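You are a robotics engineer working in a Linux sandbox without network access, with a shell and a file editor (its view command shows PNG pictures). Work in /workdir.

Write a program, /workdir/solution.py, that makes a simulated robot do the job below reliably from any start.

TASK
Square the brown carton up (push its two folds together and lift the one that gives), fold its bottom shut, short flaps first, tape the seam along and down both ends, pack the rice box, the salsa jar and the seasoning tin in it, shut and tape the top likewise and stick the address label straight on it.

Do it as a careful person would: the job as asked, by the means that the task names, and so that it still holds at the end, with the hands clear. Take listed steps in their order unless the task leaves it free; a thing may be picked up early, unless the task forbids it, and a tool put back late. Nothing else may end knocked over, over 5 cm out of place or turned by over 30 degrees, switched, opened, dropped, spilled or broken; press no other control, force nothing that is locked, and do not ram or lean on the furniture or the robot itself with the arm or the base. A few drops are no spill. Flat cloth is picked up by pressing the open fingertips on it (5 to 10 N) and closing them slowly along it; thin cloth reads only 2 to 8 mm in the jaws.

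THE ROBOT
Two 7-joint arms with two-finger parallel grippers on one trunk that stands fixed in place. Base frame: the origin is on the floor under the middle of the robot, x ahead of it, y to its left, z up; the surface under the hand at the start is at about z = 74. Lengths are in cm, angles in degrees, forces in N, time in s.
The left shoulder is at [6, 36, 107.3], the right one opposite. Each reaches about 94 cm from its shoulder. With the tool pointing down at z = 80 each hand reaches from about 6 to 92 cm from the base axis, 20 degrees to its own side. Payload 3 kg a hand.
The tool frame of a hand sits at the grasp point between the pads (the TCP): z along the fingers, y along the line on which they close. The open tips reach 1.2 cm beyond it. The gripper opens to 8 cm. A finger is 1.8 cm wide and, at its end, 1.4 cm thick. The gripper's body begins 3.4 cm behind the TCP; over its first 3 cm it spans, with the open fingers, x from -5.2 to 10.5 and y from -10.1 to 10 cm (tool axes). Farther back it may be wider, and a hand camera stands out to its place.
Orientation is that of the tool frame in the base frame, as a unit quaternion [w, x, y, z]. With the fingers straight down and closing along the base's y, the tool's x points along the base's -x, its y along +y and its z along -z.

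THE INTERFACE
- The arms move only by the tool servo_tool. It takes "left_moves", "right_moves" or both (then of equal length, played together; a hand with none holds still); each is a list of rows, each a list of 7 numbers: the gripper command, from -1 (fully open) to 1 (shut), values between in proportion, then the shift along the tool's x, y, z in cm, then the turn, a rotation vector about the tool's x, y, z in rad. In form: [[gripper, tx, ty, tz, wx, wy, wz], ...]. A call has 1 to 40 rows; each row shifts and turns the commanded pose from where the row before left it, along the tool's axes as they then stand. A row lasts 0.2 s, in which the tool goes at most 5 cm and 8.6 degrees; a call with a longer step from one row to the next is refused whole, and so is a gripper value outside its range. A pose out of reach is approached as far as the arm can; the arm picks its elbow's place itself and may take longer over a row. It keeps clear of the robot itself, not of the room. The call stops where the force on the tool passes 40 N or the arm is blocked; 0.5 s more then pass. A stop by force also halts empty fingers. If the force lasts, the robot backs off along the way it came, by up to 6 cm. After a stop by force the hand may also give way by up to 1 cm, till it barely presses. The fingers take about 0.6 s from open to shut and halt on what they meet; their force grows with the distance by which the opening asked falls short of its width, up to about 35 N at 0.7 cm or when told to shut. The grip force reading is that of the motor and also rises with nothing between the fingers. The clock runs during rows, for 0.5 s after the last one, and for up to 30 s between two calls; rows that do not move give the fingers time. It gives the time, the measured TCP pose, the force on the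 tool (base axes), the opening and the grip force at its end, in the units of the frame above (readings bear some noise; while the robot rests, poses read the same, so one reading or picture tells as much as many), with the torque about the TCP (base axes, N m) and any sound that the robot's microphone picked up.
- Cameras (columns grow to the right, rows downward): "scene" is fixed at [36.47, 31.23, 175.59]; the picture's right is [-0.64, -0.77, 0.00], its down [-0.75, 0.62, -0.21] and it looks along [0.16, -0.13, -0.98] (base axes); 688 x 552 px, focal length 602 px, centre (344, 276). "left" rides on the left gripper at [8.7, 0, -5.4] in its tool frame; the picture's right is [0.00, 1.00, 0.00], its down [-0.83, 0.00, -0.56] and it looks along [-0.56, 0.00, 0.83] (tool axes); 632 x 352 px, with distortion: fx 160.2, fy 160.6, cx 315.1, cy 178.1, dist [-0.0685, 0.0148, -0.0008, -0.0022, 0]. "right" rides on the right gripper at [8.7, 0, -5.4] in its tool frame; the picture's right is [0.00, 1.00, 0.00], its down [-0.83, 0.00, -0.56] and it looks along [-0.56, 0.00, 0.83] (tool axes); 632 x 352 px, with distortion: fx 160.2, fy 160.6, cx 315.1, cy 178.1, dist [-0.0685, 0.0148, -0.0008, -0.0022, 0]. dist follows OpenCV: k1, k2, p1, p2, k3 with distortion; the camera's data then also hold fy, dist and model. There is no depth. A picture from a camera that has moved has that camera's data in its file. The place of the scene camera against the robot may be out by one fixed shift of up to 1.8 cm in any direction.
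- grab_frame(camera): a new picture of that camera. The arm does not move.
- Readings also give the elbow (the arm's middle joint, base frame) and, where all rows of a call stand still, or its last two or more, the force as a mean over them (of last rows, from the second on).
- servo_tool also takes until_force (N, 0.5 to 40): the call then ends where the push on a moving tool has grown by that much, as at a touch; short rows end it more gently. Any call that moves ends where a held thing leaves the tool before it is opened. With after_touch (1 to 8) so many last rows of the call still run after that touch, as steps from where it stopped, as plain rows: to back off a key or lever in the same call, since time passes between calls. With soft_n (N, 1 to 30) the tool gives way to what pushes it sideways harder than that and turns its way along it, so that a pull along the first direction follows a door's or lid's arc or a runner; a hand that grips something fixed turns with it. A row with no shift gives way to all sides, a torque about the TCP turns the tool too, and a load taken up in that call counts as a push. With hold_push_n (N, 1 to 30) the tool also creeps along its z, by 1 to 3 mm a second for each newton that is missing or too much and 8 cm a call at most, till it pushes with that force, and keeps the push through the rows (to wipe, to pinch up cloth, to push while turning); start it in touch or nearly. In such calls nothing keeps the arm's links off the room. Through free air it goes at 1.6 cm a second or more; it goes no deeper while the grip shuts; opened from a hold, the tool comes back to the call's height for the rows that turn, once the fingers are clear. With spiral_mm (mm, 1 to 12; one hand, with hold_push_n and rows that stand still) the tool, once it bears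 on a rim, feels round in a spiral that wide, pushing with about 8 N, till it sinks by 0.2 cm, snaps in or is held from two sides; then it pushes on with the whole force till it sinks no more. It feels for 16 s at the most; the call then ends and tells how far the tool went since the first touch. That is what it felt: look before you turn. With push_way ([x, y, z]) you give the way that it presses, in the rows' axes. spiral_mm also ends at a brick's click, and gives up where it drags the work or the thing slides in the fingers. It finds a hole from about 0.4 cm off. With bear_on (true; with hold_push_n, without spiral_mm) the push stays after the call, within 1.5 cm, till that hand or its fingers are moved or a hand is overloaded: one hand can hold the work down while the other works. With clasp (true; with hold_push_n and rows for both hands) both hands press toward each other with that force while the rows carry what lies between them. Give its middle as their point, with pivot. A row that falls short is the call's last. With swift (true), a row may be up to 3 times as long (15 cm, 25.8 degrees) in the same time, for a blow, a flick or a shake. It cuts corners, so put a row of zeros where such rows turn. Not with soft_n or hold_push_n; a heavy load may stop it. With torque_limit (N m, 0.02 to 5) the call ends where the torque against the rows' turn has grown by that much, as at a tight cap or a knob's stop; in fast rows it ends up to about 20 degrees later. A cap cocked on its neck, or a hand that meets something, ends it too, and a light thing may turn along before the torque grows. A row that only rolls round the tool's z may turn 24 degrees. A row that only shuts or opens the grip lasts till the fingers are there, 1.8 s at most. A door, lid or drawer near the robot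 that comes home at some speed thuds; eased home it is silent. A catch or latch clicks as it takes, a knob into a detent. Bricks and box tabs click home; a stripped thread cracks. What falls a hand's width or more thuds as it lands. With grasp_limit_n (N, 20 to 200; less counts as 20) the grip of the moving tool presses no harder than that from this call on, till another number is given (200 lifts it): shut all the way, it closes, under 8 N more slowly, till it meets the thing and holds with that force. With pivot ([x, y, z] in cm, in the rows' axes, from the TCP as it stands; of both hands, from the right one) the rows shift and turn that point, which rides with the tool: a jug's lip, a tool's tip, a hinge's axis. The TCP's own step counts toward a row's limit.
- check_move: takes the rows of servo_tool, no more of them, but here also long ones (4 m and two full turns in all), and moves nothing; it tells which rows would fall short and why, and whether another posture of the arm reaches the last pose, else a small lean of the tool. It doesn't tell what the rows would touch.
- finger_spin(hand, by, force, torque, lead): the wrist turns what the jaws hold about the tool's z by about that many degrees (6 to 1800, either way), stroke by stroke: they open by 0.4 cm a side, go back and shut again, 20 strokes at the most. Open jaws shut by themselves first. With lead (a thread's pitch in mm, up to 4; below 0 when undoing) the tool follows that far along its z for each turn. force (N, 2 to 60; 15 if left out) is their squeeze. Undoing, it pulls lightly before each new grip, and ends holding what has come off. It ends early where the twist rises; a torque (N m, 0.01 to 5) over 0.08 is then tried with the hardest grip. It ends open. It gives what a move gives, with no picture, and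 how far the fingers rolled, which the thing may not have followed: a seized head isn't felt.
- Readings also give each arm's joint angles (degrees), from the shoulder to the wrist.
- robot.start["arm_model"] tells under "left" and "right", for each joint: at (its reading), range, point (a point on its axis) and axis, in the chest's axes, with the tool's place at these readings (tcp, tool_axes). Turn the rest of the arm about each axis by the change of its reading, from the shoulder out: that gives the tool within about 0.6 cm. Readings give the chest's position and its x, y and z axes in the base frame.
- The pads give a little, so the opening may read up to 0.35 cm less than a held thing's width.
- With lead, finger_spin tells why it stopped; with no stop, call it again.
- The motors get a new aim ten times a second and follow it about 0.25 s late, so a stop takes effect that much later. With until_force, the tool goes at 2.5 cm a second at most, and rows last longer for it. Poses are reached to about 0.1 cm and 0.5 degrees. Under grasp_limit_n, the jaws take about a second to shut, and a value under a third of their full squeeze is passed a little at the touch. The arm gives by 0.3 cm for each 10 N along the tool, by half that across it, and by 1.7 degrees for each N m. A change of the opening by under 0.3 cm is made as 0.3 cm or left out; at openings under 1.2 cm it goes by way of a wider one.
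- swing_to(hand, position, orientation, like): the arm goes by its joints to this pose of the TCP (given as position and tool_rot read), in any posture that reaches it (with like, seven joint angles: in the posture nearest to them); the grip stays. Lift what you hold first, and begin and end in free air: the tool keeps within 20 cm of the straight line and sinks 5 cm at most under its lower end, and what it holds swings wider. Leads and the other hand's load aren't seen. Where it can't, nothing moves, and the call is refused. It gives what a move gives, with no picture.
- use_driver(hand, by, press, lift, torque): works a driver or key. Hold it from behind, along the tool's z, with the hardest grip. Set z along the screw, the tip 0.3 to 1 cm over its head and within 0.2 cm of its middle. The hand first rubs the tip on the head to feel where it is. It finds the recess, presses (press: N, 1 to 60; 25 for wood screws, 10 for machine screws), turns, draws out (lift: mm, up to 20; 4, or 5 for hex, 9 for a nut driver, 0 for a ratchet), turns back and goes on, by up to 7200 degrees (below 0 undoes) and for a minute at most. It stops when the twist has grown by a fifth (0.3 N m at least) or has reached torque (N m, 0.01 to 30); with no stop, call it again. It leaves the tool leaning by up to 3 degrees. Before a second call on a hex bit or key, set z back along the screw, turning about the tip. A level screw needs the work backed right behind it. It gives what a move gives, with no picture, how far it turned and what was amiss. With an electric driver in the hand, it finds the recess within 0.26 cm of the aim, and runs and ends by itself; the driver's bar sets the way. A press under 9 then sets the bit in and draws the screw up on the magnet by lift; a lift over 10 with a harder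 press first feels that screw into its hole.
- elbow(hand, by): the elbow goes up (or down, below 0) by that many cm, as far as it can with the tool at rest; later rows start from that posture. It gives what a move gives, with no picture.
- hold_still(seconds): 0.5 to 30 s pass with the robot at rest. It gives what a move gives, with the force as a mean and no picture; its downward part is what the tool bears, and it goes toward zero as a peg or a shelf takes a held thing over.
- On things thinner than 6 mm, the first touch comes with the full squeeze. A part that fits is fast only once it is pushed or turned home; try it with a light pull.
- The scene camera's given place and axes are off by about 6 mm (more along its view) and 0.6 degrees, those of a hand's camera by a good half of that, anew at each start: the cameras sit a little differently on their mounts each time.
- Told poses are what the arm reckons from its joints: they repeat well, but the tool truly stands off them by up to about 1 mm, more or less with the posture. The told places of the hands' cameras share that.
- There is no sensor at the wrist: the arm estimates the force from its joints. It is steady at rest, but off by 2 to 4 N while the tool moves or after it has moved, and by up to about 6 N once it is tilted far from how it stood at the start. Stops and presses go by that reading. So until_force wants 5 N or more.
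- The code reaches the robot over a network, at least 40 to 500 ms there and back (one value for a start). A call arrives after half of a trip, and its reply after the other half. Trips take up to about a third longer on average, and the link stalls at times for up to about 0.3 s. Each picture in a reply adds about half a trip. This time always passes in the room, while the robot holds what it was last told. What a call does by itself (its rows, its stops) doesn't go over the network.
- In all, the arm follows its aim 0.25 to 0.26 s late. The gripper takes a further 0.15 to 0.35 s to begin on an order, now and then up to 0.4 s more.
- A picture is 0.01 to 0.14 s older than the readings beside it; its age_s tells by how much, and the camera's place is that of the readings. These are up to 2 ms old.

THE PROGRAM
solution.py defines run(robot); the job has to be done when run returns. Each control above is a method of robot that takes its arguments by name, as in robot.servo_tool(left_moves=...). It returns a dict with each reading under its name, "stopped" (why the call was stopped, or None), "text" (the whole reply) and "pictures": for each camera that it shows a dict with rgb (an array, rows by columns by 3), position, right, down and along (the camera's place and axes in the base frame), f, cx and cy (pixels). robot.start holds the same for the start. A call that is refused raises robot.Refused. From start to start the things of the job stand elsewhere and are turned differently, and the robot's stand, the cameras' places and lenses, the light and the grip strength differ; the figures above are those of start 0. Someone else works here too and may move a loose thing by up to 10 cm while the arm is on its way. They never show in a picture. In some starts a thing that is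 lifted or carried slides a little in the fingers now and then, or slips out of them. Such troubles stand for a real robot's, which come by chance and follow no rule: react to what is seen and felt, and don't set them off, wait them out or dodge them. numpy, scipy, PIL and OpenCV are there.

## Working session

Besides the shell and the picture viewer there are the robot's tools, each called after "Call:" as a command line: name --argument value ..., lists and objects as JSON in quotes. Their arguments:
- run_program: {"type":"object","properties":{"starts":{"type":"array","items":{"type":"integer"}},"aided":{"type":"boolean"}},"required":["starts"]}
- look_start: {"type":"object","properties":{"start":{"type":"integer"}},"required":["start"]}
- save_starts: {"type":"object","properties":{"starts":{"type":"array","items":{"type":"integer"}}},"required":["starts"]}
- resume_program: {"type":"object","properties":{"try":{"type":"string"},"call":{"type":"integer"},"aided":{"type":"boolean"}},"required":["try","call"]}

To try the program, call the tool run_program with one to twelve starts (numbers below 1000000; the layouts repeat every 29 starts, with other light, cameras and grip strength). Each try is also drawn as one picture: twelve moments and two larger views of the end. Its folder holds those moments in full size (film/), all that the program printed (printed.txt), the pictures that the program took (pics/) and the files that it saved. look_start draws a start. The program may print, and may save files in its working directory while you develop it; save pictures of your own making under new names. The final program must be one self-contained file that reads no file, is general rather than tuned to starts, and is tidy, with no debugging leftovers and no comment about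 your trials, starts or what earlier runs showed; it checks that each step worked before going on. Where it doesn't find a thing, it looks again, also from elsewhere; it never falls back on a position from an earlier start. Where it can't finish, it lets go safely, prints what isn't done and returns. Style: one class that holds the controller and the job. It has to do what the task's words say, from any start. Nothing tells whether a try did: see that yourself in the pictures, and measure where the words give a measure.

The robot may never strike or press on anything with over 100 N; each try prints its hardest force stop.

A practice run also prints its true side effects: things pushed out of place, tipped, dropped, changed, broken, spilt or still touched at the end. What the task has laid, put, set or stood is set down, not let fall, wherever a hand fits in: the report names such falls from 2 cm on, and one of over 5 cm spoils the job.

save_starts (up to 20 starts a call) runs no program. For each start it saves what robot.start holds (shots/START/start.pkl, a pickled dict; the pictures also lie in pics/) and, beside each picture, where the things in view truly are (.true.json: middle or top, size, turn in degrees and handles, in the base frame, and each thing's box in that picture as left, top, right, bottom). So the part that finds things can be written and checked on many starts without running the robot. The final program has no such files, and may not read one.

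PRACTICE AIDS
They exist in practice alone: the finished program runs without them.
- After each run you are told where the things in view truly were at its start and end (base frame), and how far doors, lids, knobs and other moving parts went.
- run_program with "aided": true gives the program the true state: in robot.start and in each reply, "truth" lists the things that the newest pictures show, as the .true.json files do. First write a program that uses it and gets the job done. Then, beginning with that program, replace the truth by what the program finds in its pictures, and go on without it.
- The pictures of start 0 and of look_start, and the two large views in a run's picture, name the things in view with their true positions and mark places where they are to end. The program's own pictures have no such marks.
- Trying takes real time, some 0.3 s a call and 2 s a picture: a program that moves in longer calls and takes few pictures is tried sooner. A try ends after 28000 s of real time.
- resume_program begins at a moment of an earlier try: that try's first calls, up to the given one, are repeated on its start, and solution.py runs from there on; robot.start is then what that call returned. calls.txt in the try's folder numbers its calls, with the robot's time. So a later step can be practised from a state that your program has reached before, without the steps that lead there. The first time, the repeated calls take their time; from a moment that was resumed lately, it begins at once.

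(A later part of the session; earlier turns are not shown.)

```bash
cd /workdir; W=250 dev/lg 063_start12 1 | grep -A1 'TROUBLE\|mv l' | sed -n '6,22p' | cut -c1-230; echo; W=250 dev/lg 063_start8 4 | grep 'see bot\|merits' | cut -c1-200; echo; W=200 dev/lg 063_start15 3 | sed -n '1,60p' | grep -v 'swing\|chose' | sed -n '9,30p' | cut -c1-170;  W=250 dev/lg 063_start27 3 4 | grep -A1 'TROUBLE\|swing\|see'| cut -c1-170
```

```text
--
[46 t82] mv l [65.9 35.1 75.6] F[1. 0.7 -1.] w8.0 r [45.7 15.7 75.2] F[1.8 -2. 1.] w8.0
[47 t86] >> stopped in row 18 (right hand): the force on the tool passed its limit at 40 N (the readings are from after th
[49 t96] TROUBLE RuntimeError('stopped in row 5 (right hand): the force on the tool passed its limit at 40 N (the readings are from after the stop); the commanded pose ['square', 'settle', 'carry', 'play', 'move', 'move', 'move', 
 l [55.7 37.7 87.2] F[0.7 0.3 -1.9] q[6 11 -8 138 3 31 92.] | r [58.8 7.7 87.2] F[-0.2 -1 -0.9] q[40 37 -1 95 1 48 -57.] gap 12.2 10 10
--
[63 t126] mv l [56.1 38.3 77.4] F[0.3 0.2 -1.1] w8.0 r [58. 8.4 77.3] F[-0.3 1.6 1.8] w8.0
[65 t126] see flat [64.9 24.3 95.7] 0.54 moved [0.9 0.6 2.2] [56.0, 23.5, 74.2] yaw 4.0 tilt 0 baW178 leW2
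[66 t127] mv l [56.1 38.2 75.3] F[0.3 -0.3 -0.2] w8.0 r [58. 8.4 75.4] F[1.3 0.5 1.3] w8.0
[67 t129] mv l [56.2 37.3 75.4] F[1.7 12.2 -0.4] w8.0 r [58. 9.4 75.3] F[-0.9 -12.7 1.6] w8.0
[68 t133] >> stopped in row 15 (right hand): the force on the tool passed its limit at 40 N (the readings are from after th
--
[69 t134] mv l [50.7 35.6 75.4] F[2.1 1.6 -1.7] w8.0 r [43.8 8.4 75.2] F[0.4 -2.6 1.7] w8.0
[71 t144] TROUBLE RuntimeError('stopped in row 6 (right hand): the force on the tool passed its limit at 40 N (the readings are from after the stop); the commanded pose ['square', 'settle', 'carry', 'play', 'move', 'move', 'move',
 l [56.1 38.1 87.3] F[1.5 0.2 -0.7] q[-108 -40 107 133 55 49 54.] | r [58 8.2 87.3] F[-0.7 1.3 0.3] q[1 50 49 93 -43 58 -29.] gap 7.2 9 33
--
[86 t178] mv l [56.4 37.9 77.4] F[-0.2 -0.8 -0.8] w8.0 r [58.1 7.8 77.3] F[0.5 1.4 -0.4] w8.0

[159 t344] see bottom folded [51. 13.7 2.3] 0.85 moved [0.1 0. 1.6] [50.7, 22.1, 87.1] yaw -178.0 tilt 90 baB90 baW90 frB90 frT2 leB90 leW90 riB90 riW90
[159 t344] merits bottom taped=0.83 bottom folded=0.85
[229 t469] see bottom folded [51.2 13.6 4.4] 0.85 moved [0.2 -0.1 2.1] [50.7, 22.0, 87.1] yaw -176.0 tilt 90 baB90 baW90 frB90 frT2 leB90 leW90 riB90 riW90
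[229 t469] merits bottom taped=0.83 bottom folded=0.85
[311 t585] see bottom taped [44.3 12.7 -0.7] 0.86 moved [-6.9 -0.9 -5.1] [44.4, 21.1, 87.1] yaw 179.0 tilt 90 baB90 baT1 baW90 frB90 frT1 leB90 leW90 riB90 riW90
[311 t585] merits bottom taped=0.86 bottom folded=0.84

[80 t178] see bottom folded [58.1 -23.8 6.6] 0.81 moved [-0.3 -0.1 1.3] [57.5, -15.6, 87.1] yaw -175.0 tilt 90 baB46 baT1 baW89 frB46 frT1 leB87 leW91 riB87 riW91
[80 t178] see tin [85.4 -29. 164.4] 0.45 moved [-0.9 0. 13.1] err [0.63, 0.33] -35.6
[80 t178] merits bottom folded=0.81 tube=0.50
[80 t178] STEP 4 tape its bottom
[85 t187] mv r [34.7 -64.4 86.7] F[-1.4 -0.1 4.5] w4.6
[86 t187] see gun [39.2 -63.7 -12.1] 0.73 moved [0.2 -0.1 0.1] err [0.16, -0.11] -0.1
[87 t189] mv r [34.9 -64.5 81.7] F[-0.1 -1.1 3.2] w4.6
[88 t189] see gun [39. -63.6 -12.1] 0.72 moved [-0.2 0.1 0.] err [-0.03, 0.04] -0.1
[89 t192] mv r [34.9 -64.5 76.7] F[-0.8 -1.1 4.4] w4.6
[90 t194] mv r [34.9 -64.5 76.7] F[-0.1 -1.3 4.6] w2.2
[91 t195] mv r [34.8 -64.5 78.7] F[-1.6 -0.5 -2.9] w2.2
[96 t205] mv l [50.7 -24.7 100.8] F[1. -2.4 0.7] w8.0 r [76.5 -21.7 120.5] F[-4.6 4.9 -0.2] w2.2
[97 t206] mv l [50.6 -24.8 95.2] F[1.8 -2. 10.5] w7.98
[98 t208] mv l [50.6 -24.8 94.1] F[0.8 -2. 12.4] w7.87
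[99 t210] mv r [75.3 -21.8 106.5] F[-4.5 5.2 -0.2] w2.2
[100 t211] mv r [75.3 -21.8 106.5] F[-4.6 5.3 -0.3] w2.2
[116 t227] felt 3.2 [6.7, 6.6, 5.5, 6.3, 5.7, 6.8] 6.8 w 2.41
[117 t230] mv r [75.3 -21.8 107.2] F[-2.7 2.5 -1.6] w2.2
[133 t245] felt 3.2 [3.0, 4.1, 4.5, 4.5, 4.6, 5.3] 5.3 w 2.39
[133 t245] TROUBLE RuntimeError('the right hand feels nothing') ['tape', 'start_tape', 'feel', 'feel']
 l [50.6 -24.9 94] F[-1.8 -1.7 10.5] q[-70 -70 110 89 36 42 53.] | r [72.3 -22.2 107.2] F[2.4 4.5 -0.4] q[131 -56 -119 91 45 74 64.] gap 13.2 28 14
[143 t260] mv r [34.9 -64.5 79.1] F[0. -1.3 -0.1] w2.2
[90 t183] TROUBLE RuntimeError('it is out of reach') ['perform', 'approach', 'enter']
 l [53.1 33.4 118.4] F[0.1 -0.3 0.1] q[5 -10 -2 111 1 88 10.] | r [49.1 -10.8 118.3] F[0.7 1 -1.1] q[-30 -10 55 106 11 89 16.] gap 23.8 15 27
[93 t190] swing left [49. -12. -42. 110. -5. 89. 15.] off 3.0
[94 t192] swing right [21. -5. 7. 107. 4. 88. 21.] off 3.0
[98 t193] see tube [58.5 13.8 -6.] 0.79 moved [0. -0. 0.] [59.4, 22.0, 87.1] yaw 174.0 tilt 90 baT1 baW90 leW90 riW90
[98 t193] merits bottom folded=0.55 tube=0.79
--
[99 t199] swing left [131. -47. -92. 100. -51. 63. -59.] off 1.0
[102 t203] mv l [76.2 11.1 101.6] F[1.2 0.1 -2.2] w8.0 r [40.2 16.4 100.] F[2. 0.7 0.3] w8.0
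--
[113 t226] see bottom folded [58.4 13.8 -6.2] 0.88 moved [-0.1 0.1 -0.2] [59.8, 21.9, 87.1] yaw 174.0 tilt 90 baB46 baT1 baW92 frB46 frT1 leB89 leW88 riB89 riW88
[113 t226] merits bottom folded=0.88 tube=0.41
```

```bash
cd /workdir; ls; wc -l src/*.py
```

```text
dev
pics
runs
shots
solution.py
src
start0
  157 src/a_head.py
   88 src/a_models.py
  247 src/b_sight.py
  280 src/b_ways.py
  308 src/c_motion.py
  472 src/d_job.py
 1552 total
```

```bash
cd /workdir; cat src/a_head.py src/a_models.py
```

```text
"""Erect a carton, tape its bottom, pack it, tape its top and label it.

Lengths are in cm and angles in degrees. A pose is a 4 x 4 matrix, a way is a list of poses, and
a place is (x, y, yaw) on the table.
"""
import collections
import contextlib
import heapq
import itertools
import re
import time
from functools import partial

import cv2
import numpy as np
from scipy.spatial import ConvexHull
from scipy.spatial.transform import Rotation

HANDS = ("left", "right")
SIDE = {"left": 1, "right": -1}
OTHER = {"left": "right", "right": "left"}
X, Y, Z = np.eye(3)
TABLE = 74.0
HIGH = 112.0            # a hand at this height is above everything on the table
TIP = 1.2               # the fingertips reach this far beyond the TCP
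OPEN = 8.0
UNFIT = 20.0            # a plan that costs this much cannot be carried out


def shift(x=0.0, y=0.0, z=0.0):
    pose = np.eye(4)
    pose[:3, 3] = x, y, z
    return pose


def turn(axis, angle):
    pose = np.eye(4)
    pose[:3, :3] = Rotation.from_rotvec(np.asarray(axis) * np.radians(angle)).as_matrix()
    return pose


def frame(place, z=TABLE):
    return shift(place[0], place[1], z) @ turn(Z, place[2])


def pointing(fingers, camera):
    """The tool's orientation with its fingers and its camera's side along these unit vectors."""
    pose = np.eye(4)
    pose[:3, :3] = np.column_stack([camera, np.cross(fingers, camera), fingers])
    return pose


def at_height(pose, z):
    return shift(z=z - pose[2, 3]) @ pose


def apply(pose, points):
    return np.asarray(points) @ np.swapaxes(pose[..., :3, :3], -1, -2) + pose[..., None, :3, 3]


def wrap(angle, period=360):
    return (angle + period / 2) % period - period / 2


def sin(angle):
    return np.sin(np.radians(angle))


def cos(angle):
    return np.cos(np.radians(angle))


def stretch(ways, step, angle):
    """Fill in ways that are played together, so that no step or turn is longer than given."""
    filled = {hand: [way[0]] for hand, way in ways.items()}
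    for ends in zip(*(zip(way, way[1:]) for way in ways.values())):
        moves = [(b[:3, 3] - a[:3, 3], Rotation.from_matrix(a[:3, :3].T @ b[:3, :3]).as_rotvec())
                 for a, b in ends]
        count = int(np.ceil(max(max(np.linalg.norm(move) / step, np.degrees(np.linalg.norm(spin)) / angle)
                                for move, spin in moves) - 1e-6)) or 1
        shares = np.arange(1, count + 1)[:, None] / count
        for way, (a, _), (move, spin) in zip(filled.values(), ends, moves):
            poses = np.tile(a, (count, 1, 1))
            poses[:, :3, 3] += shares * move
            poses[:, :3, :3] = a[:3, :3] @ Rotation.from_rotvec(shares * spin).as_matrix()
            way.extend(poses)
    return {hand: np.array(way) for hand, way in filled.items()}


def jacobian(tool, points, axes):
    """The tool's shift in metres and its turn, for a turn of each joint."""
    return np.concatenate([np.cross(axes, tool[:, None, :3, 3] - points) / 100, axes], 2)


def stray(poses):
    """How far a swing through these poses leaves the straight line, as a share of what the robot allows."""
    points = poses[..., :3, 3]
    line = np.linspace(points[..., 0, :], points[..., -1, :], points.shape[-2], axis=-2)
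    return np.maximum(np.linalg.norm(points - line, axis=-1).max(-1) / 20, (line[..., 2].min(-1) - points[..., 2].min(-1)) / 5)


def block(pose, low, high):
    """An obstacle: a box between two corners in the axes of a pose."""
    low, high = np.array(low, float), np.array(high, float)
    return np.linalg.inv(pose @ shift(*(low + high) / 2)), (high - low) / 2


def clearance(balls, blocks):
    """The gap between each ball (x, y, z, radius) and the nearest block."""
    gap = np.full(balls.shape[:-1], 99.0)
    for inverse, half in blocks:
        out = np.abs(balls[..., :3] @ inverse[:3, :3].T + inverse[:3, 3]) - half
        gap = np.minimum(gap, np.linalg.norm(np.maximum(out, 0), axis=-1) + np.minimum(out.max(-1), 0))
    return gap - balls[..., 3]


def crowding(gap, wanted):
    """A cost that rises as a gap falls below the wanted one, and rules out an overlap."""
    return 4 * np.clip(1 - gap / wanted, 0, None) ** 2 + UNFIT * (gap < 0)


def cheapest(options):
    """The best of some (choice, costs), or None.

    The costs are iterators, read only as far as needed. The longer the search lasts, the more it
    favours the options that it knows most about.
    """
    heaps = collections.defaultdict(list)
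    heaps[0] = sorted((next(costs), index, choice, costs) for index, (choice, costs) in enumerate(options))
    begun = time.process_time()
    while any(heaps.values()) and time.process_time() < begun + 150:
        haste = 0.4 + (time.process_time() - begun) / 12
        depth = min((depth for depth in heaps if heaps[depth]), key=lambda depth: heaps[depth][0][0] - haste * depth)
        total, index, choice, costs = heapq.heappop(heaps[depth])
        if total < UNFIT:
            cost = next(costs, None)
            if cost is None:
                return choice
            heapq.heappush(heaps[depth + 1], (total + cost, index, choice, costs))
    return None


def hand_balls(poses, opening=OPEN, load=()):
    """Balls that fill the gripper, its camera, the wrist and a load at each of the poses."""
    balls = [(0, y, z, radius) for y in np.linspace(-8.1, 8.1, 7) for z, radius in ((-5.5, 2.1), (-9, 2.5))]
    balls += [(-3.5, 0, -6.5, 1.9), (8.9, 0, -6.8, 2.0), (5, 0, -9, 1.4),
              (0, 0, -14, 4.6), (0, 0, -19, 4.8), (0, 0, -24, 4.8)]
    for side in (1, -1):
        balls += [(0, side * (opening / 2 + out), z, radius)
                  for out, z, radius in ((0.6, 0.3, 0.9), (0.8, -1.0, 0.95), (1.5, -2.4, 1.2))]
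    return placed(np.asarray(poses), np.array([*balls, *load]))


def placed(poses, balls):
    centres = apply(poses, balls[:, :3])
    return np.concatenate([centres, np.broadcast_to(balls[:, 3:], centres.shape[:-1] + (1,))], -1)



def box(xs, ys, zs):
    return np.array(list(itertools.product(xs, ys, zs)), float)


def drum(x, y, radius, zs):
    return np.array([(x + radius * cos(a), y + radius * sin(a), z) for a in range(0, 360, 15) for z in zs])


def both_ways(half):
    return -half, half


def bounds(name):
    points = np.concatenate([points for _, points in MODELS[name]])
    return points.min(0), points.max(0)


def lattice(low, high):
    """Small balls that fill a box."""
    points = box(*(np.linspace(a, b, 2 + int((b - a) / 3)) for a, b in zip(low, high)))
    return np.c_[points, np.zeros(len(points))]


def blocks_of(name, place):
    if name == "leaflet":
        return [block(frame(place) @ LEAFLET, (0, -21.5, -20), (25, 21.5, 31))]
    if name == "jar":
        return [block(frame(place) @ turn(Z, a), (-2.7, -1.5, -5), (2.7, 1.5, 7)) for a in (0, 60, 120)]
    return [block(frame(place), points.min(0) - 5 * Z * (points[:, 2].min() < 2), points.max(0))
            for _, points in MODELS[name]]


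def carton(hinge, short, long):
    """The standing carton, with its upper flaps folded in by these angles."""
    parts = [box(both_ways(LONG + SKIN), both_ways(WIDE + SKIN), (0, hinge + SKIN))]
    for side in (1, -1):
        parts.append(np.concatenate([box((side * (LONG - out * sin(short)),), both_ways(WIDE - 0.3),
                                         (hinge - 0.35 + out * cos(short),)) for out in (0, FLAP)]))
        parts.append(np.concatenate([box(both_ways(LONG - 0.2), (side * (WIDE - out * sin(long)),),
                                         (hinge + out * cos(long),)) for out in (0, FLAP)]))
    return [("card", part) for part in parts]


LONG, WIDE = 11.65, 8.2             # from the carton's middle to the hinges of its short and long flaps
WALL, FLAP = 10.1, 8.05             # the height of its walls and of its flaps
UPTURNED, UPRIGHT = 18.2, 10.4      # the height of the upper hinges, upside down and the right way up
SKIN = 0.15                         # its outer faces lie this far outside the hinges
PAD_EDGE = [(0.76, 5.0, 0.95), (0.76, 5.0, -0.44), (-0.98, 5.0, -0.44)]     # of the open finger at +y
RIM = 0.8
LEAFLET = shift(-9.6) @ turn(Y, 34)     # the leaflet leans back from its lower edge

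# Hue (or None), saturation and brightness of each colour, where the table's grey has brightness 1.
COLOURS = {"brown": ((15, 38), (0.24, 0.9), (0.2, 9)), "card": ((15, 46), (0.2, 1.1), (-0.1, 9)),
           "yellow": ((35, 55), (0.45, 2), (0.3, 9)),
           "gold": ((33, 58), (0.28, 2), (0.3, 9)), "red": ((-18, 14), (0.36, 2), (0.2, 9)),
           "orange": ((16, 36), (0.45, 2), (0.3, 9)), "green": ((85, 175), (0.22, 2), (-1, 9)),
           "white": (None, (-1, 0.25), (1.25, 9)), "silver": (None, (-1, 0.28), (1.22, 99)),
           "slate": ((170, 280), (-0.02, 0.6), (-1, 0.9)), "dark": (None, (-1, 0.45), (-1, 0.5))}

# A model is a list of convex parts, each in front of those before it, with the colours that it may show.
MODELS = {
    "flat": [("brown", box(both_ways(13.1), both_ways(19.5), (0.3, 0.9)))],
    "tall": [("card", box(both_ways(13.1), both_ways(WIDE + SKIN), (0, 2 * (LONG + SKIN))))],
    "tube": carton(UPTURNED, 0, 0), "bottom folded": carton(UPTURNED, 90, 46),
    "bottom taped": carton(UPTURNED, 90, 90),
    "on its side": [("card", box((-13.1, 5.3), both_ways(WIDE + SKIN), (0, 2 * (LONG + SKIN))))],
    "open": carton(UPRIGHT, 0, 0), "spread": carton(UPRIGHT, -41, -19),
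    "top folded": carton(UPRIGHT, 60, 46), "top taped": carton(UPRIGHT, 90, 90),
    "rice": [("yellow", box(both_ways(5.25), both_ways(2.0), (0, 7.2)))],
    "jar": [("red white", drum(0, 0, 2.7, (0, 5.8))), ("gold white", drum(0, 0, 2.6, (6.0, 7.0)))],
    "tin": [("green silver", box(both_ways(2.8), both_ways(1.7), (0, 7.0))),
            ("silver", box(both_ways(2.8), both_ways(1.7), (7.0, 7.4)))],
    "gun": [("red", box((-15.2, -2.4), (-2.8, -0.6), (1.3, 4.5))),
            ("orange dark", np.r_[drum(14.2, -5.15, 1.1, (0.9, 5.3)), box((6.0,), (2.0,), (0.9, 5.3))]),
            ("orange", drum(3.6, 0.9, 5.3, (0.9, 5.4))), ("red", drum(3.6, 0.9, 3.8, (5.5,)))],
    "label": [("slate dark", box((-3.3, 8.5), both_ways(6.0), (0, 7.4))),
              ("white", box(both_ways(5.7), both_ways(3.8), (7.5,)))],
    "stuck label": [("white", box(both_ways(5.7), both_ways(3.8), (UPRIGHT + SKIN,)))],
    "leaflet": [(colour, apply(LEAFLET, box((0,), ys, zs))) for colour, ys, zs in (
        ("white", both_ways(21), (0, 10)), ("brown", (-4.4, 4.4), (2.3, 7.8)), ("brown", (-18.5, -9), (1.2, 8.2)))],
}
GOODS = "rice", "jar", "tin"
THINGS = "leaflet", "gun", "label", *GOODS
SEEN, WELL_SEEN = 0.1, 0.4      # the merits of a fit that shows a thing, and of one that leaves no doubt
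YAWS = {"jar": (0,), "flat": range(0, 180, 15), "rice": range(0, 180, 20), "tin": range(0, 180, 30),
        "leaflet": range(-75, 76, 15)}
```

```bash
cd /workdir; cat src/b_ways.py
```

```text
# The hands' ways in the carton's frame: x runs along the seam, away from the robot, and z up from the table.
# A script is a list of moves; each is the length of its steps and a list of (left, right) poses, in which
# None holds a hand still.

def touching(point, orientation, part=(0, 0, TIP)):
    """The pose in which a part of the tool, given in its own axes, is at a point."""
    return shift(*point) @ orientation @ shift(*np.negative(part))


def opposite(pose):
    return pose, turn(Z, 180) @ pose


def only(hand, poses):
    return [(pose, None) if hand == "left" else (None, pose) for pose in poses]


def raised(pair, height):
    return [shift(z=height) @ pose for pose in pair]


def either_way(script):
    """A script, and its image in a mirror along the seam, in which the hands exchange their parts."""
    mirror = np.diag([1.0, -1.0, 1.0, 1.0])
    return script, [(step, [[None if pose is None else mirror @ pose @ mirror for pose in pair[::-1]] for pair in pairs])
                    for step, pairs in script]


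def ways_of(script, pose=shift(z=TABLE)):
    return {hand: [pose @ each for each in itertools.accumulate(way, lambda a, b: a if b is None else b)]
            for hand, way in zip(HANDS, zip(*(pair for _, pairs in script for pair in pairs)))}


Task = collections.namedtuple("Task", "script wrists balls without")


def task_of(script, without=(), load=()):
    """A script with its wrists' places, the room that it takes, and the things that are then out of its way."""
    ways = stretch(ways_of(script, np.eye(4)), 2, 10)
    wrists = {hand: way[:, :3, 3] - 27 * way[:, :3, 2] for hand, way in ways.items()}
    balls = np.r_[hand_balls(ways["left"]).reshape(-1, 4), hand_balls(ways["right"], OPEN, load).reshape(-1, 4)]
    return Task(script, wrists, balls[np.unique(np.round(balls), axis=0, return_index=True)[1]], without)


def carrying_task(kind, state, start, *how):
    """The task of carrying the carton by a script of some kind; lying flat, it may nudge things."""
    task = task_of(kind(start, *how))
    carried = np.array(ways_of(task.script[2:-2], np.eye(4))["left"])
    body = lattice(*bounds(state)) - (0, 0, 0, 1.5 * (state == "flat"))
    room = placed(carried @ np.linalg.inv(carried[0]) @ frame(start, 0), body)
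    return task._replace(balls=np.r_[task.balls, room.reshape(-1, 4)])


def stages(place, tasks, carrying):
    """Each task with the pose of its frame."""
    yield from ((frame(place), task) for task in tasks)
    if carrying:
        yield shift(z=TABLE), carrying()


def sliding(start, end, bearing, offset, delay):
    """Clasp the flat carton by two edges, the left hand at a bearing, and slide it; it turns after a share of the way."""
    half, lean, cameras = (19.5, 15, (-X, X)) if bearing == 90 else (13.1, 0, (-X * cos(bearing),) * 2)

    def ends(share, gap, height):
        shares = np.clip(np.array([share, share, share - delay]) / (1 - delay), 0, 1)
        return [frame(start + shares * (end - start), height) @ turn(Z, bearing)
                @ touching((side * (half + gap + lean / 100), offset, 0.15), turn(Y, -side * lean) @ pointing(-Z, camera),
                           (-0.9 * side * camera[0], 0, TIP)) for side, camera in zip((1, -1), cameras)]

    return [(3, [ends(0, 1, 12), ends(0, 1, 2)]), (1, [ends(0, 1, 0)]), (0.4, [ends(0, -0.55, 0)]),
            (1.5, [ends(share, -0.55, 0) for share in np.linspace(0, 1, 21)]),
            (0.6, [ends(1, 1, 0)]), (3, [ends(1, 1, 12)])]


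def squaring(lean):
    """Push the folds together and lift the right one; bend the walls past square, so that they spring back to it."""
    def folds(opened, push=0.0, tipped=None, right_tilt=None):
        if tipped is None:
            tipped = np.interp(opened, (10, 30, 50, 90, 130, 160), (0, 6, 20, 37, 55, 68))
        lifted = opened - tipped
        left_tilt = 45 if right_tilt else np.interp(lifted, (10, 24, 30, 80), (-lean, 0, 0, 45))
        corner = np.array([0, 8 if right_tilt else np.interp(opened, (50, 125), (-3.5, 8)), 0.35])
        right_tilt = right_tilt or np.interp(lifted, (3, 12), (-lean, 0)) + np.interp(tipped, (20, 70), (0, 45))
        out = np.interp(opened, (2, 60), (0, 0.3)) - push
        return (touching(corner + (0, 23 * cos(tipped) + out, 23 * sin(tipped)), turn(X, -left_tilt) @ pointing(-Z, Y),
                         (-0.9, 0, np.interp(tipped, (0, 10), (1.0, 0.4)))),
                touching(corner + (0, -16 * cos(lifted) - out, 16 * sin(lifted)),
                         turn(X, right_tilt) @ pointing(-Z, -Y), (-0.9, 0, 0.45)))

    opening = [folds(angle, np.interp(angle, (6, 12, 20, 30, 50), (1.05, 0.7, 0.4, 0.25, 0)))
               for angle in (4, 6, 9, 12, 16, *range(20, 131, 5), 133)]
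    back = [folds(angle, 0, np.interp(angle, (95, 133), (60, 56.3)), 45) for angle in range(125, 99, -5)]
    back += [folds(angle, 0, tipped, tilt)
             for angle, tipped, tilt in ((97, 65, 42), (95, 72, 38), (93, 80, 35), (92, 86, 34))]
    left, right = back[-1]
    return [(3, [raised(folds(2, -1), 12), raised(folds(2, -1), 2)]), (1, [folds(2, -1)]), (0.5, [folds(2, 1.05)]),
            (1, opening[:12]), (1, opening[12:]), (1, opening[-1:] * 38), (1, back), (0.5, [(shift(y=6) @ left, shift(y=-2) @ right)]),
            (3, [(shift(0, 9, 3) @ left, shift(0, -3, 14) @ right)])]


def turning(start, end, quarter, lift=1.5):
    """Clasp the long walls and roll the carton on by a quarter turn: 1 upturns it, 2 and 3 set it upright."""
    (along, up), hands_roll, squeeze = {1: ((-6, -2), -90, 0.5), 2: ((5.5, -1.5), -20, 0.5),
                                        3: ((5.5, WALL / 2 + 3), -90, 1.1)}[quarter]
    rise = 1.3 if quarter == 1 else 0       # rising as they close, the hands let a leaning carton square itself
    corners = box(both_ways(LONG + 0.2), (0,), (-13.1 if quarter == 1 else -WALL / 2 - 0.25, 13.1))

    def clasp(share, gap, height=0):
        roll = turn(Y, 90 * (quarter + share))
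        body = frame(start + share * (end - start), height - apply(roll, corners)[:, 2].min())
        return [body @ shift(*apply(roll, [(along, side * (WIDE + SKIN + gap + TIP), up)])[0])
                @ turn(Y, hands_roll + 90 * share) @ pointing(-side * Y, Z) for side in (1, -1)]

    return [(3, [clasp(0, 5, 8), clasp(0, 4)]), (1, [clasp(0, 1.8, -rise)]), (0.3, [clasp(0, -squeeze)]),
            (1, [clasp(0, -squeeze, lift)]), (2, [clasp(share, -squeeze, lift) for share in np.linspace(0, 1, 13)]),
            (0.7, [clasp(1, -squeeze)]), (1, [clasp(1, 1), clasp(1, 3.5)]), (3, [clasp(1, 5, 8)])]


def shoving(start, end, hinge):
    """Clasp the long walls of the standing carton from above its sides, and slide it."""
    def walls(share, gap, height=0):
        return [frame(start + share * (end - start), height) @ pose for pose in opposite(
            touching((0, WIDE + SKIN + gap, hinge - 3.5), turn(X, -45) @ pointing(-Z, Y), (-0.9, 0, TIP)))]

    return [(3, [walls(0, 5, 14), walls(0, 4)]), (1, [walls(0, 1.8)]), (0.3, [walls(0, -0.5)]),
            (1, [walls(share, -0.5) for share in np.linspace(0, 1, 7)]), (1, [walls(1, 3.5)]), (3, [walls(1, 5, 14)])]


def short_flaps(hinge, inward, up, aside=0, yaw=0):
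    """The inner fingers at the short flaps, so far inward of their hinges and above them."""
    far, near = (touching((LONG - inward, aside, hinge - 0.35 + up),
                          turn(Y, lean) @ turn(Z, yaw) @ turn(X, -10) @ pointing(-Z, Y), (0, -5.4, TIP))
                 for lean in (np.interp(inward, (-1, 3), (-18, 0)), 0))
    return far, turn(Z, 180) @ near


def long_flaps(hinge, inward, up, lean=20):
    return opposite(touching((0, WIDE - inward, hinge + up), turn(X, -lean) @ pointing(-Z, Y), (-0.9, 0, TIP)))


def round_the_corners(hinge):
    return opposite(shift(11, 13, hinge + 11) @ turn(X, -15) @ pointing(-Z, Y))


def folding_bottom():
    """Fold the short flaps far in, so that they spring back level, and then the long ones."""
    def short(*points):
        return [short_flaps(UPTURNED, *point, yaw=-10) for point in points]

    def long(*points):
        return [long_flaps(UPTURNED, *point, 25) for point in points]

    return [(3, short((-2, 11), (-1.5, 7))), (1.5, short((0, 7), (1.2, 6.6), (2.6, 5.2), (3.6, 3), (3.8, 0))),
            (1.5, short((3.8, -2), (3.3, -3.4), (2.6, -3.5))), (2.5, short((3.6, -3.2), (3.8, 0), (3, 4), (0, 10))),
            (3, [round_the_corners(UPTURNED), *long((-4, 11), (-1.5, 4.6))]),
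            (0.8, long(*((radius * sin(angle), radius * cos(angle)) for radius, angle in np.linspace((4.6, 0), (5, 88), 9)))),
            (3, long((4, 4), (-1, 9), (-8, 12)))]


def spreading():
    """Bend the top flaps outward, to make room for the hands."""
    return [(3, [short_flaps(UPRIGHT, 2.8, up) for up in (12, 6.2)]),
            (1.5, [short_flaps(UPRIGHT, 1.4 - 6.3 * sin(a), 6.3 * cos(a) + 0.2 * sin(a)) for a in np.linspace(0, 85, 7)]),
            (2.5, [short_flaps(UPRIGHT, -2, 6), short_flaps(UPRIGHT, -1, 12)]),
            (3, [round_the_corners(UPRIGHT), long_flaps(UPRIGHT, 3.6, 12), long_flaps(UPRIGHT, 3.6, 6)]),
            (1.5, [long_flaps(UPRIGHT, 1.9 - 6 * sin(a), 6 * cos(a) + 0.6) for a in np.linspace(0, 45, 5)]),
            (3, [long_flaps(UPRIGHT, 2, 8), long_flaps(UPRIGHT, 0, 14)])]


def folding_top():
    """Fold the short flaps; the left hand holds both down while the right hand shuts its long flap on them."""
    def short(*points):
        return [(short_flaps(UPRIGHT, inward + 9.4, *rest)[0], short_flaps(UPRIGHT, inward, *rest)[1])
                for inward, *rest in points]

    def long(hand, *points):
        return only(hand, [long_flaps(UPRIGHT, *point)[HANDS.index(hand)] for point in points])

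    def one(hand, *points):
        return only(hand, [pair[HANDS.index(hand)] for pair in short(*points)])

    arc = (-2.5, 6.6), (0, 7), (1.2, 6.6), (2.6, 5.7), (3.4, 4.5), (4, 2.5), (4.2, 0.3)
    return [(3, short((-7.5, 11), (-7, 4.8))),
            (1.5, short((-5, 5), (-2.5, 6.3), (0, 6.8, 0.5), (1.2, 6.6, 1.5), (2.6, 5.7, 2.7), (4, 4, 3.5),
                        (5, 2.4, 4.5), (5.2, 0.6, 4.5))),
            (1.5, one("right", (5.2, -0.2, 4.5)) + one("left", (7.65, 0.6, 4.5), (7.65, 0.1, 4.5))),
            (3, one("right", (4, 3, 4.5), (2, 11, 4.5)) + only("right", round_the_corners(UPRIGHT)[1:])
             + long("right", (-5.5, 11), (-4.3, 6.3))),
            (1.5, long("right", *arc)),
            (3, one("left", (7.65, 11, 4.5)) + long("left", (-5.5, 11), (-4.3, 6.3))), (1.5, long("left", *arc)),
            (3, [long_flaps(UPRIGHT, *point) for point in ((4, 4), (-1, 9), (-8, 14))])]


GUN_GRIP = shift(-4, -1.7, 2.6) @ pointing(-Z, -X)      # the hand on the gun's handle, in the gun's frame
ROLLER = shift(14.2, -5.15, 2.6)
GUN_BALLS = placed(np.linalg.inv(GUN_GRIP), np.array(
    [(x, -1.7, 2.9, 1.6) for x in (-14, -11, -8)]
    + [(x, y, z, radius) for z in (1.2, 4.6) for x, y, radius in (
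        (14.2, -5.15, 1.2), (12, -2.5, 1.2), (10, 0, 1.2), *((3.6 + 4.1 * cos(a), 0.9 + 4.1 * sin(a), 1.2) for a in range(0, 360, 45)))]))


def rolling(hinge, along, up, tilt):
    """The right hand, with the gun's roller at a point and its handle raised by the tilt."""
    return shift(along, 0, hinge + up) @ turn(Y, tilt) @ turn(X, 90) @ np.linalg.inv(ROLLER) @ GUN_GRIP


def pressing(hinge, along, up, tilt):
    """The left hand, with one finger on each long flap."""
    return touching((along, 0, hinge + up), turn(Y, -tilt) @ pointing(-Z, -X), (0.9 * np.sign(tilt), 0, TIP))


def taping(hinge):
    """Roll the tape up the far wall, along the seam and down the near wall, and draw the gun off to cut it.

    Each part but the first begins where the roller is felt to bear on a face.
    """
    def gun(*points):
        return only("right", [rolling(hinge, *point) for point in points])

    def holder(*points):
        return only("left", [pressing(hinge, *point) for point in points])

    steadying = touching((7, 4.5, hinge), turn(X, -30) @ pointing(-Z, -X), (0, 5.4, TIP))
    aside = only("left", [shift(y=6) @ pressing(hinge, -9, 5, 20), shift(-8, 16, 8) @ steadying])
    return ([(3, [(pressing(hinge, -7.5, 12, 40), rolling(hinge, 15, 10, 90))] + holder((-7.5, 7, 40))),
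             (1.5, holder((-7.5, 1, 40))), (0.4, holder((-7.5, -0.35, 40))), (3, gun((15, -4, 90), (13.8, -4, 90)))],
            [(1, gun((12.4, -4, 90), (12.3, -3.5, 90), (12.3, -0.6, 90))),
             (0.5, gun((12.9, 0.6, 90), (12.6, 1.6, 90), (11.6, 2, 90), (10.3, 2, 90)))],
            [(1, gun((10.3, 1, 90), (-2, 1, 90))), (3, holder((-7.5, 3, 40)) + aside),
             (1, gun((-3.5, 1, 75), (-5, 0.95, 60), (-6, 0.8, 45), (-7, 0.7, 32))),
             (3, only("left", [shift(0, 10, 10) @ steadying, shift(0, 2, 8) @ steadying, shift(z=1.5) @ steadying])),
             (0.3, only("left", [shift(z=-0.45) @ steadying])), (1, gun((-11.3, 0.7, 32))),
             (0.5, gun((-12.6, 1.1, 32), (-13.8, 0.5, 32), (-13.8, -1.3, 32)))],
            [(1, gun((-12.4, -1.3, 32), (-12.4, -4.6, 32))), (1, gun((-15, -4.6, 33), (-19, -5.5, 46), (-23.5, -6, 60))),
             (3, [(shift(0, 8, 14) @ steadying, rolling(hinge, -23.5, 4, 60))])])


FLOOR = 0.65        # the height of the carton's floor
SLOTS = {"rice": (4.6, 2.7), "jar": (-4.7, -3.2), "tin": (-4.7, 3.2)}       # where the TCP lets each go


def grasps(name, leans=(0,)):
    """The ways to hold a thing from above: (cost, the hand's pose in the thing's frame, the width held)."""
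    if name == "gun":
        return [(0, GUN_GRIP, 2.2)]
    length, width, height = np.ptp(bounds(name), axis=0)
    options = {"rice": [(off / 3, yaw, off, width) for yaw in (0, 180) for off in (1.2, 2.4)],
               "tin": [(0, yaw, 0, width) for yaw in (0, 180)] + [(1.5, yaw, 0, length) for yaw in (90, 270)],
               "jar": [(0, yaw, 0, width) for yaw in range(0, 360, 30)]}[name]
    return [(cost + abs(lean) / 10, turn(Z, yaw) @ shift(off, 0, height - 0.6) @ turn(Y, lean) @ pointing(-Z, -X), held)
            for cost, yaw, off, held in options for lean in leans]


def stowing(name, grasp, width):
    """The hand's pose when a thing, leaning inward, touches the carton's floor with one edge."""
    x, y = SLOTS[name]
    out = np.sign(x)
    return (shift(x - out * width / 2, y, FLOOR) @ turn(Y, -8 * out) @ shift(out * width / 2, 0, grasp[2, 3])
            @ pointing(-Z, -np.sign(y) * Y))


def peeling(tilt, side):
    """The hand's way in the label's frame: up to its overhang, round that, and away with it."""
    pinch = shift(-3.42, 0, 7.5) @ turn(Y, tilt) @ shift(-1.9) @ pointing(X, side * Y)
    return [pinch @ shift(z=-5), pinch,
            *(shift(x, 0, z) @ pinch for x, z in ((0.3, 2), (1.5, 4.3), (3, 6.6), (5, 9.5), (5, 14)))]


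LABEL_PLACE = shift(0, 4.0, UPRIGHT + SKIN)     # the middle of the left top flap


def laying(side):
    """The hand's way that sets the label's far end down, lowers the rest, and draws the finger out."""
    points = [(5.7 - chord * cos(angle), chord * sin(angle))
              for angle, chord in ((53, 10.8), (52, 10.7), (40, 10.7), (25, 10.6), (14.5, 10.5))]
    points = [np.add(points[0], (0, 3)), *points, *np.add(points[-1], ((0, 0.4), (-3, 0.6), (-4, 5)))]
    return [LABEL_PLACE @ shift(x, 0, z) @ turn(Y, 45) @ pointing(X, side * Y) for x, z in points]
```

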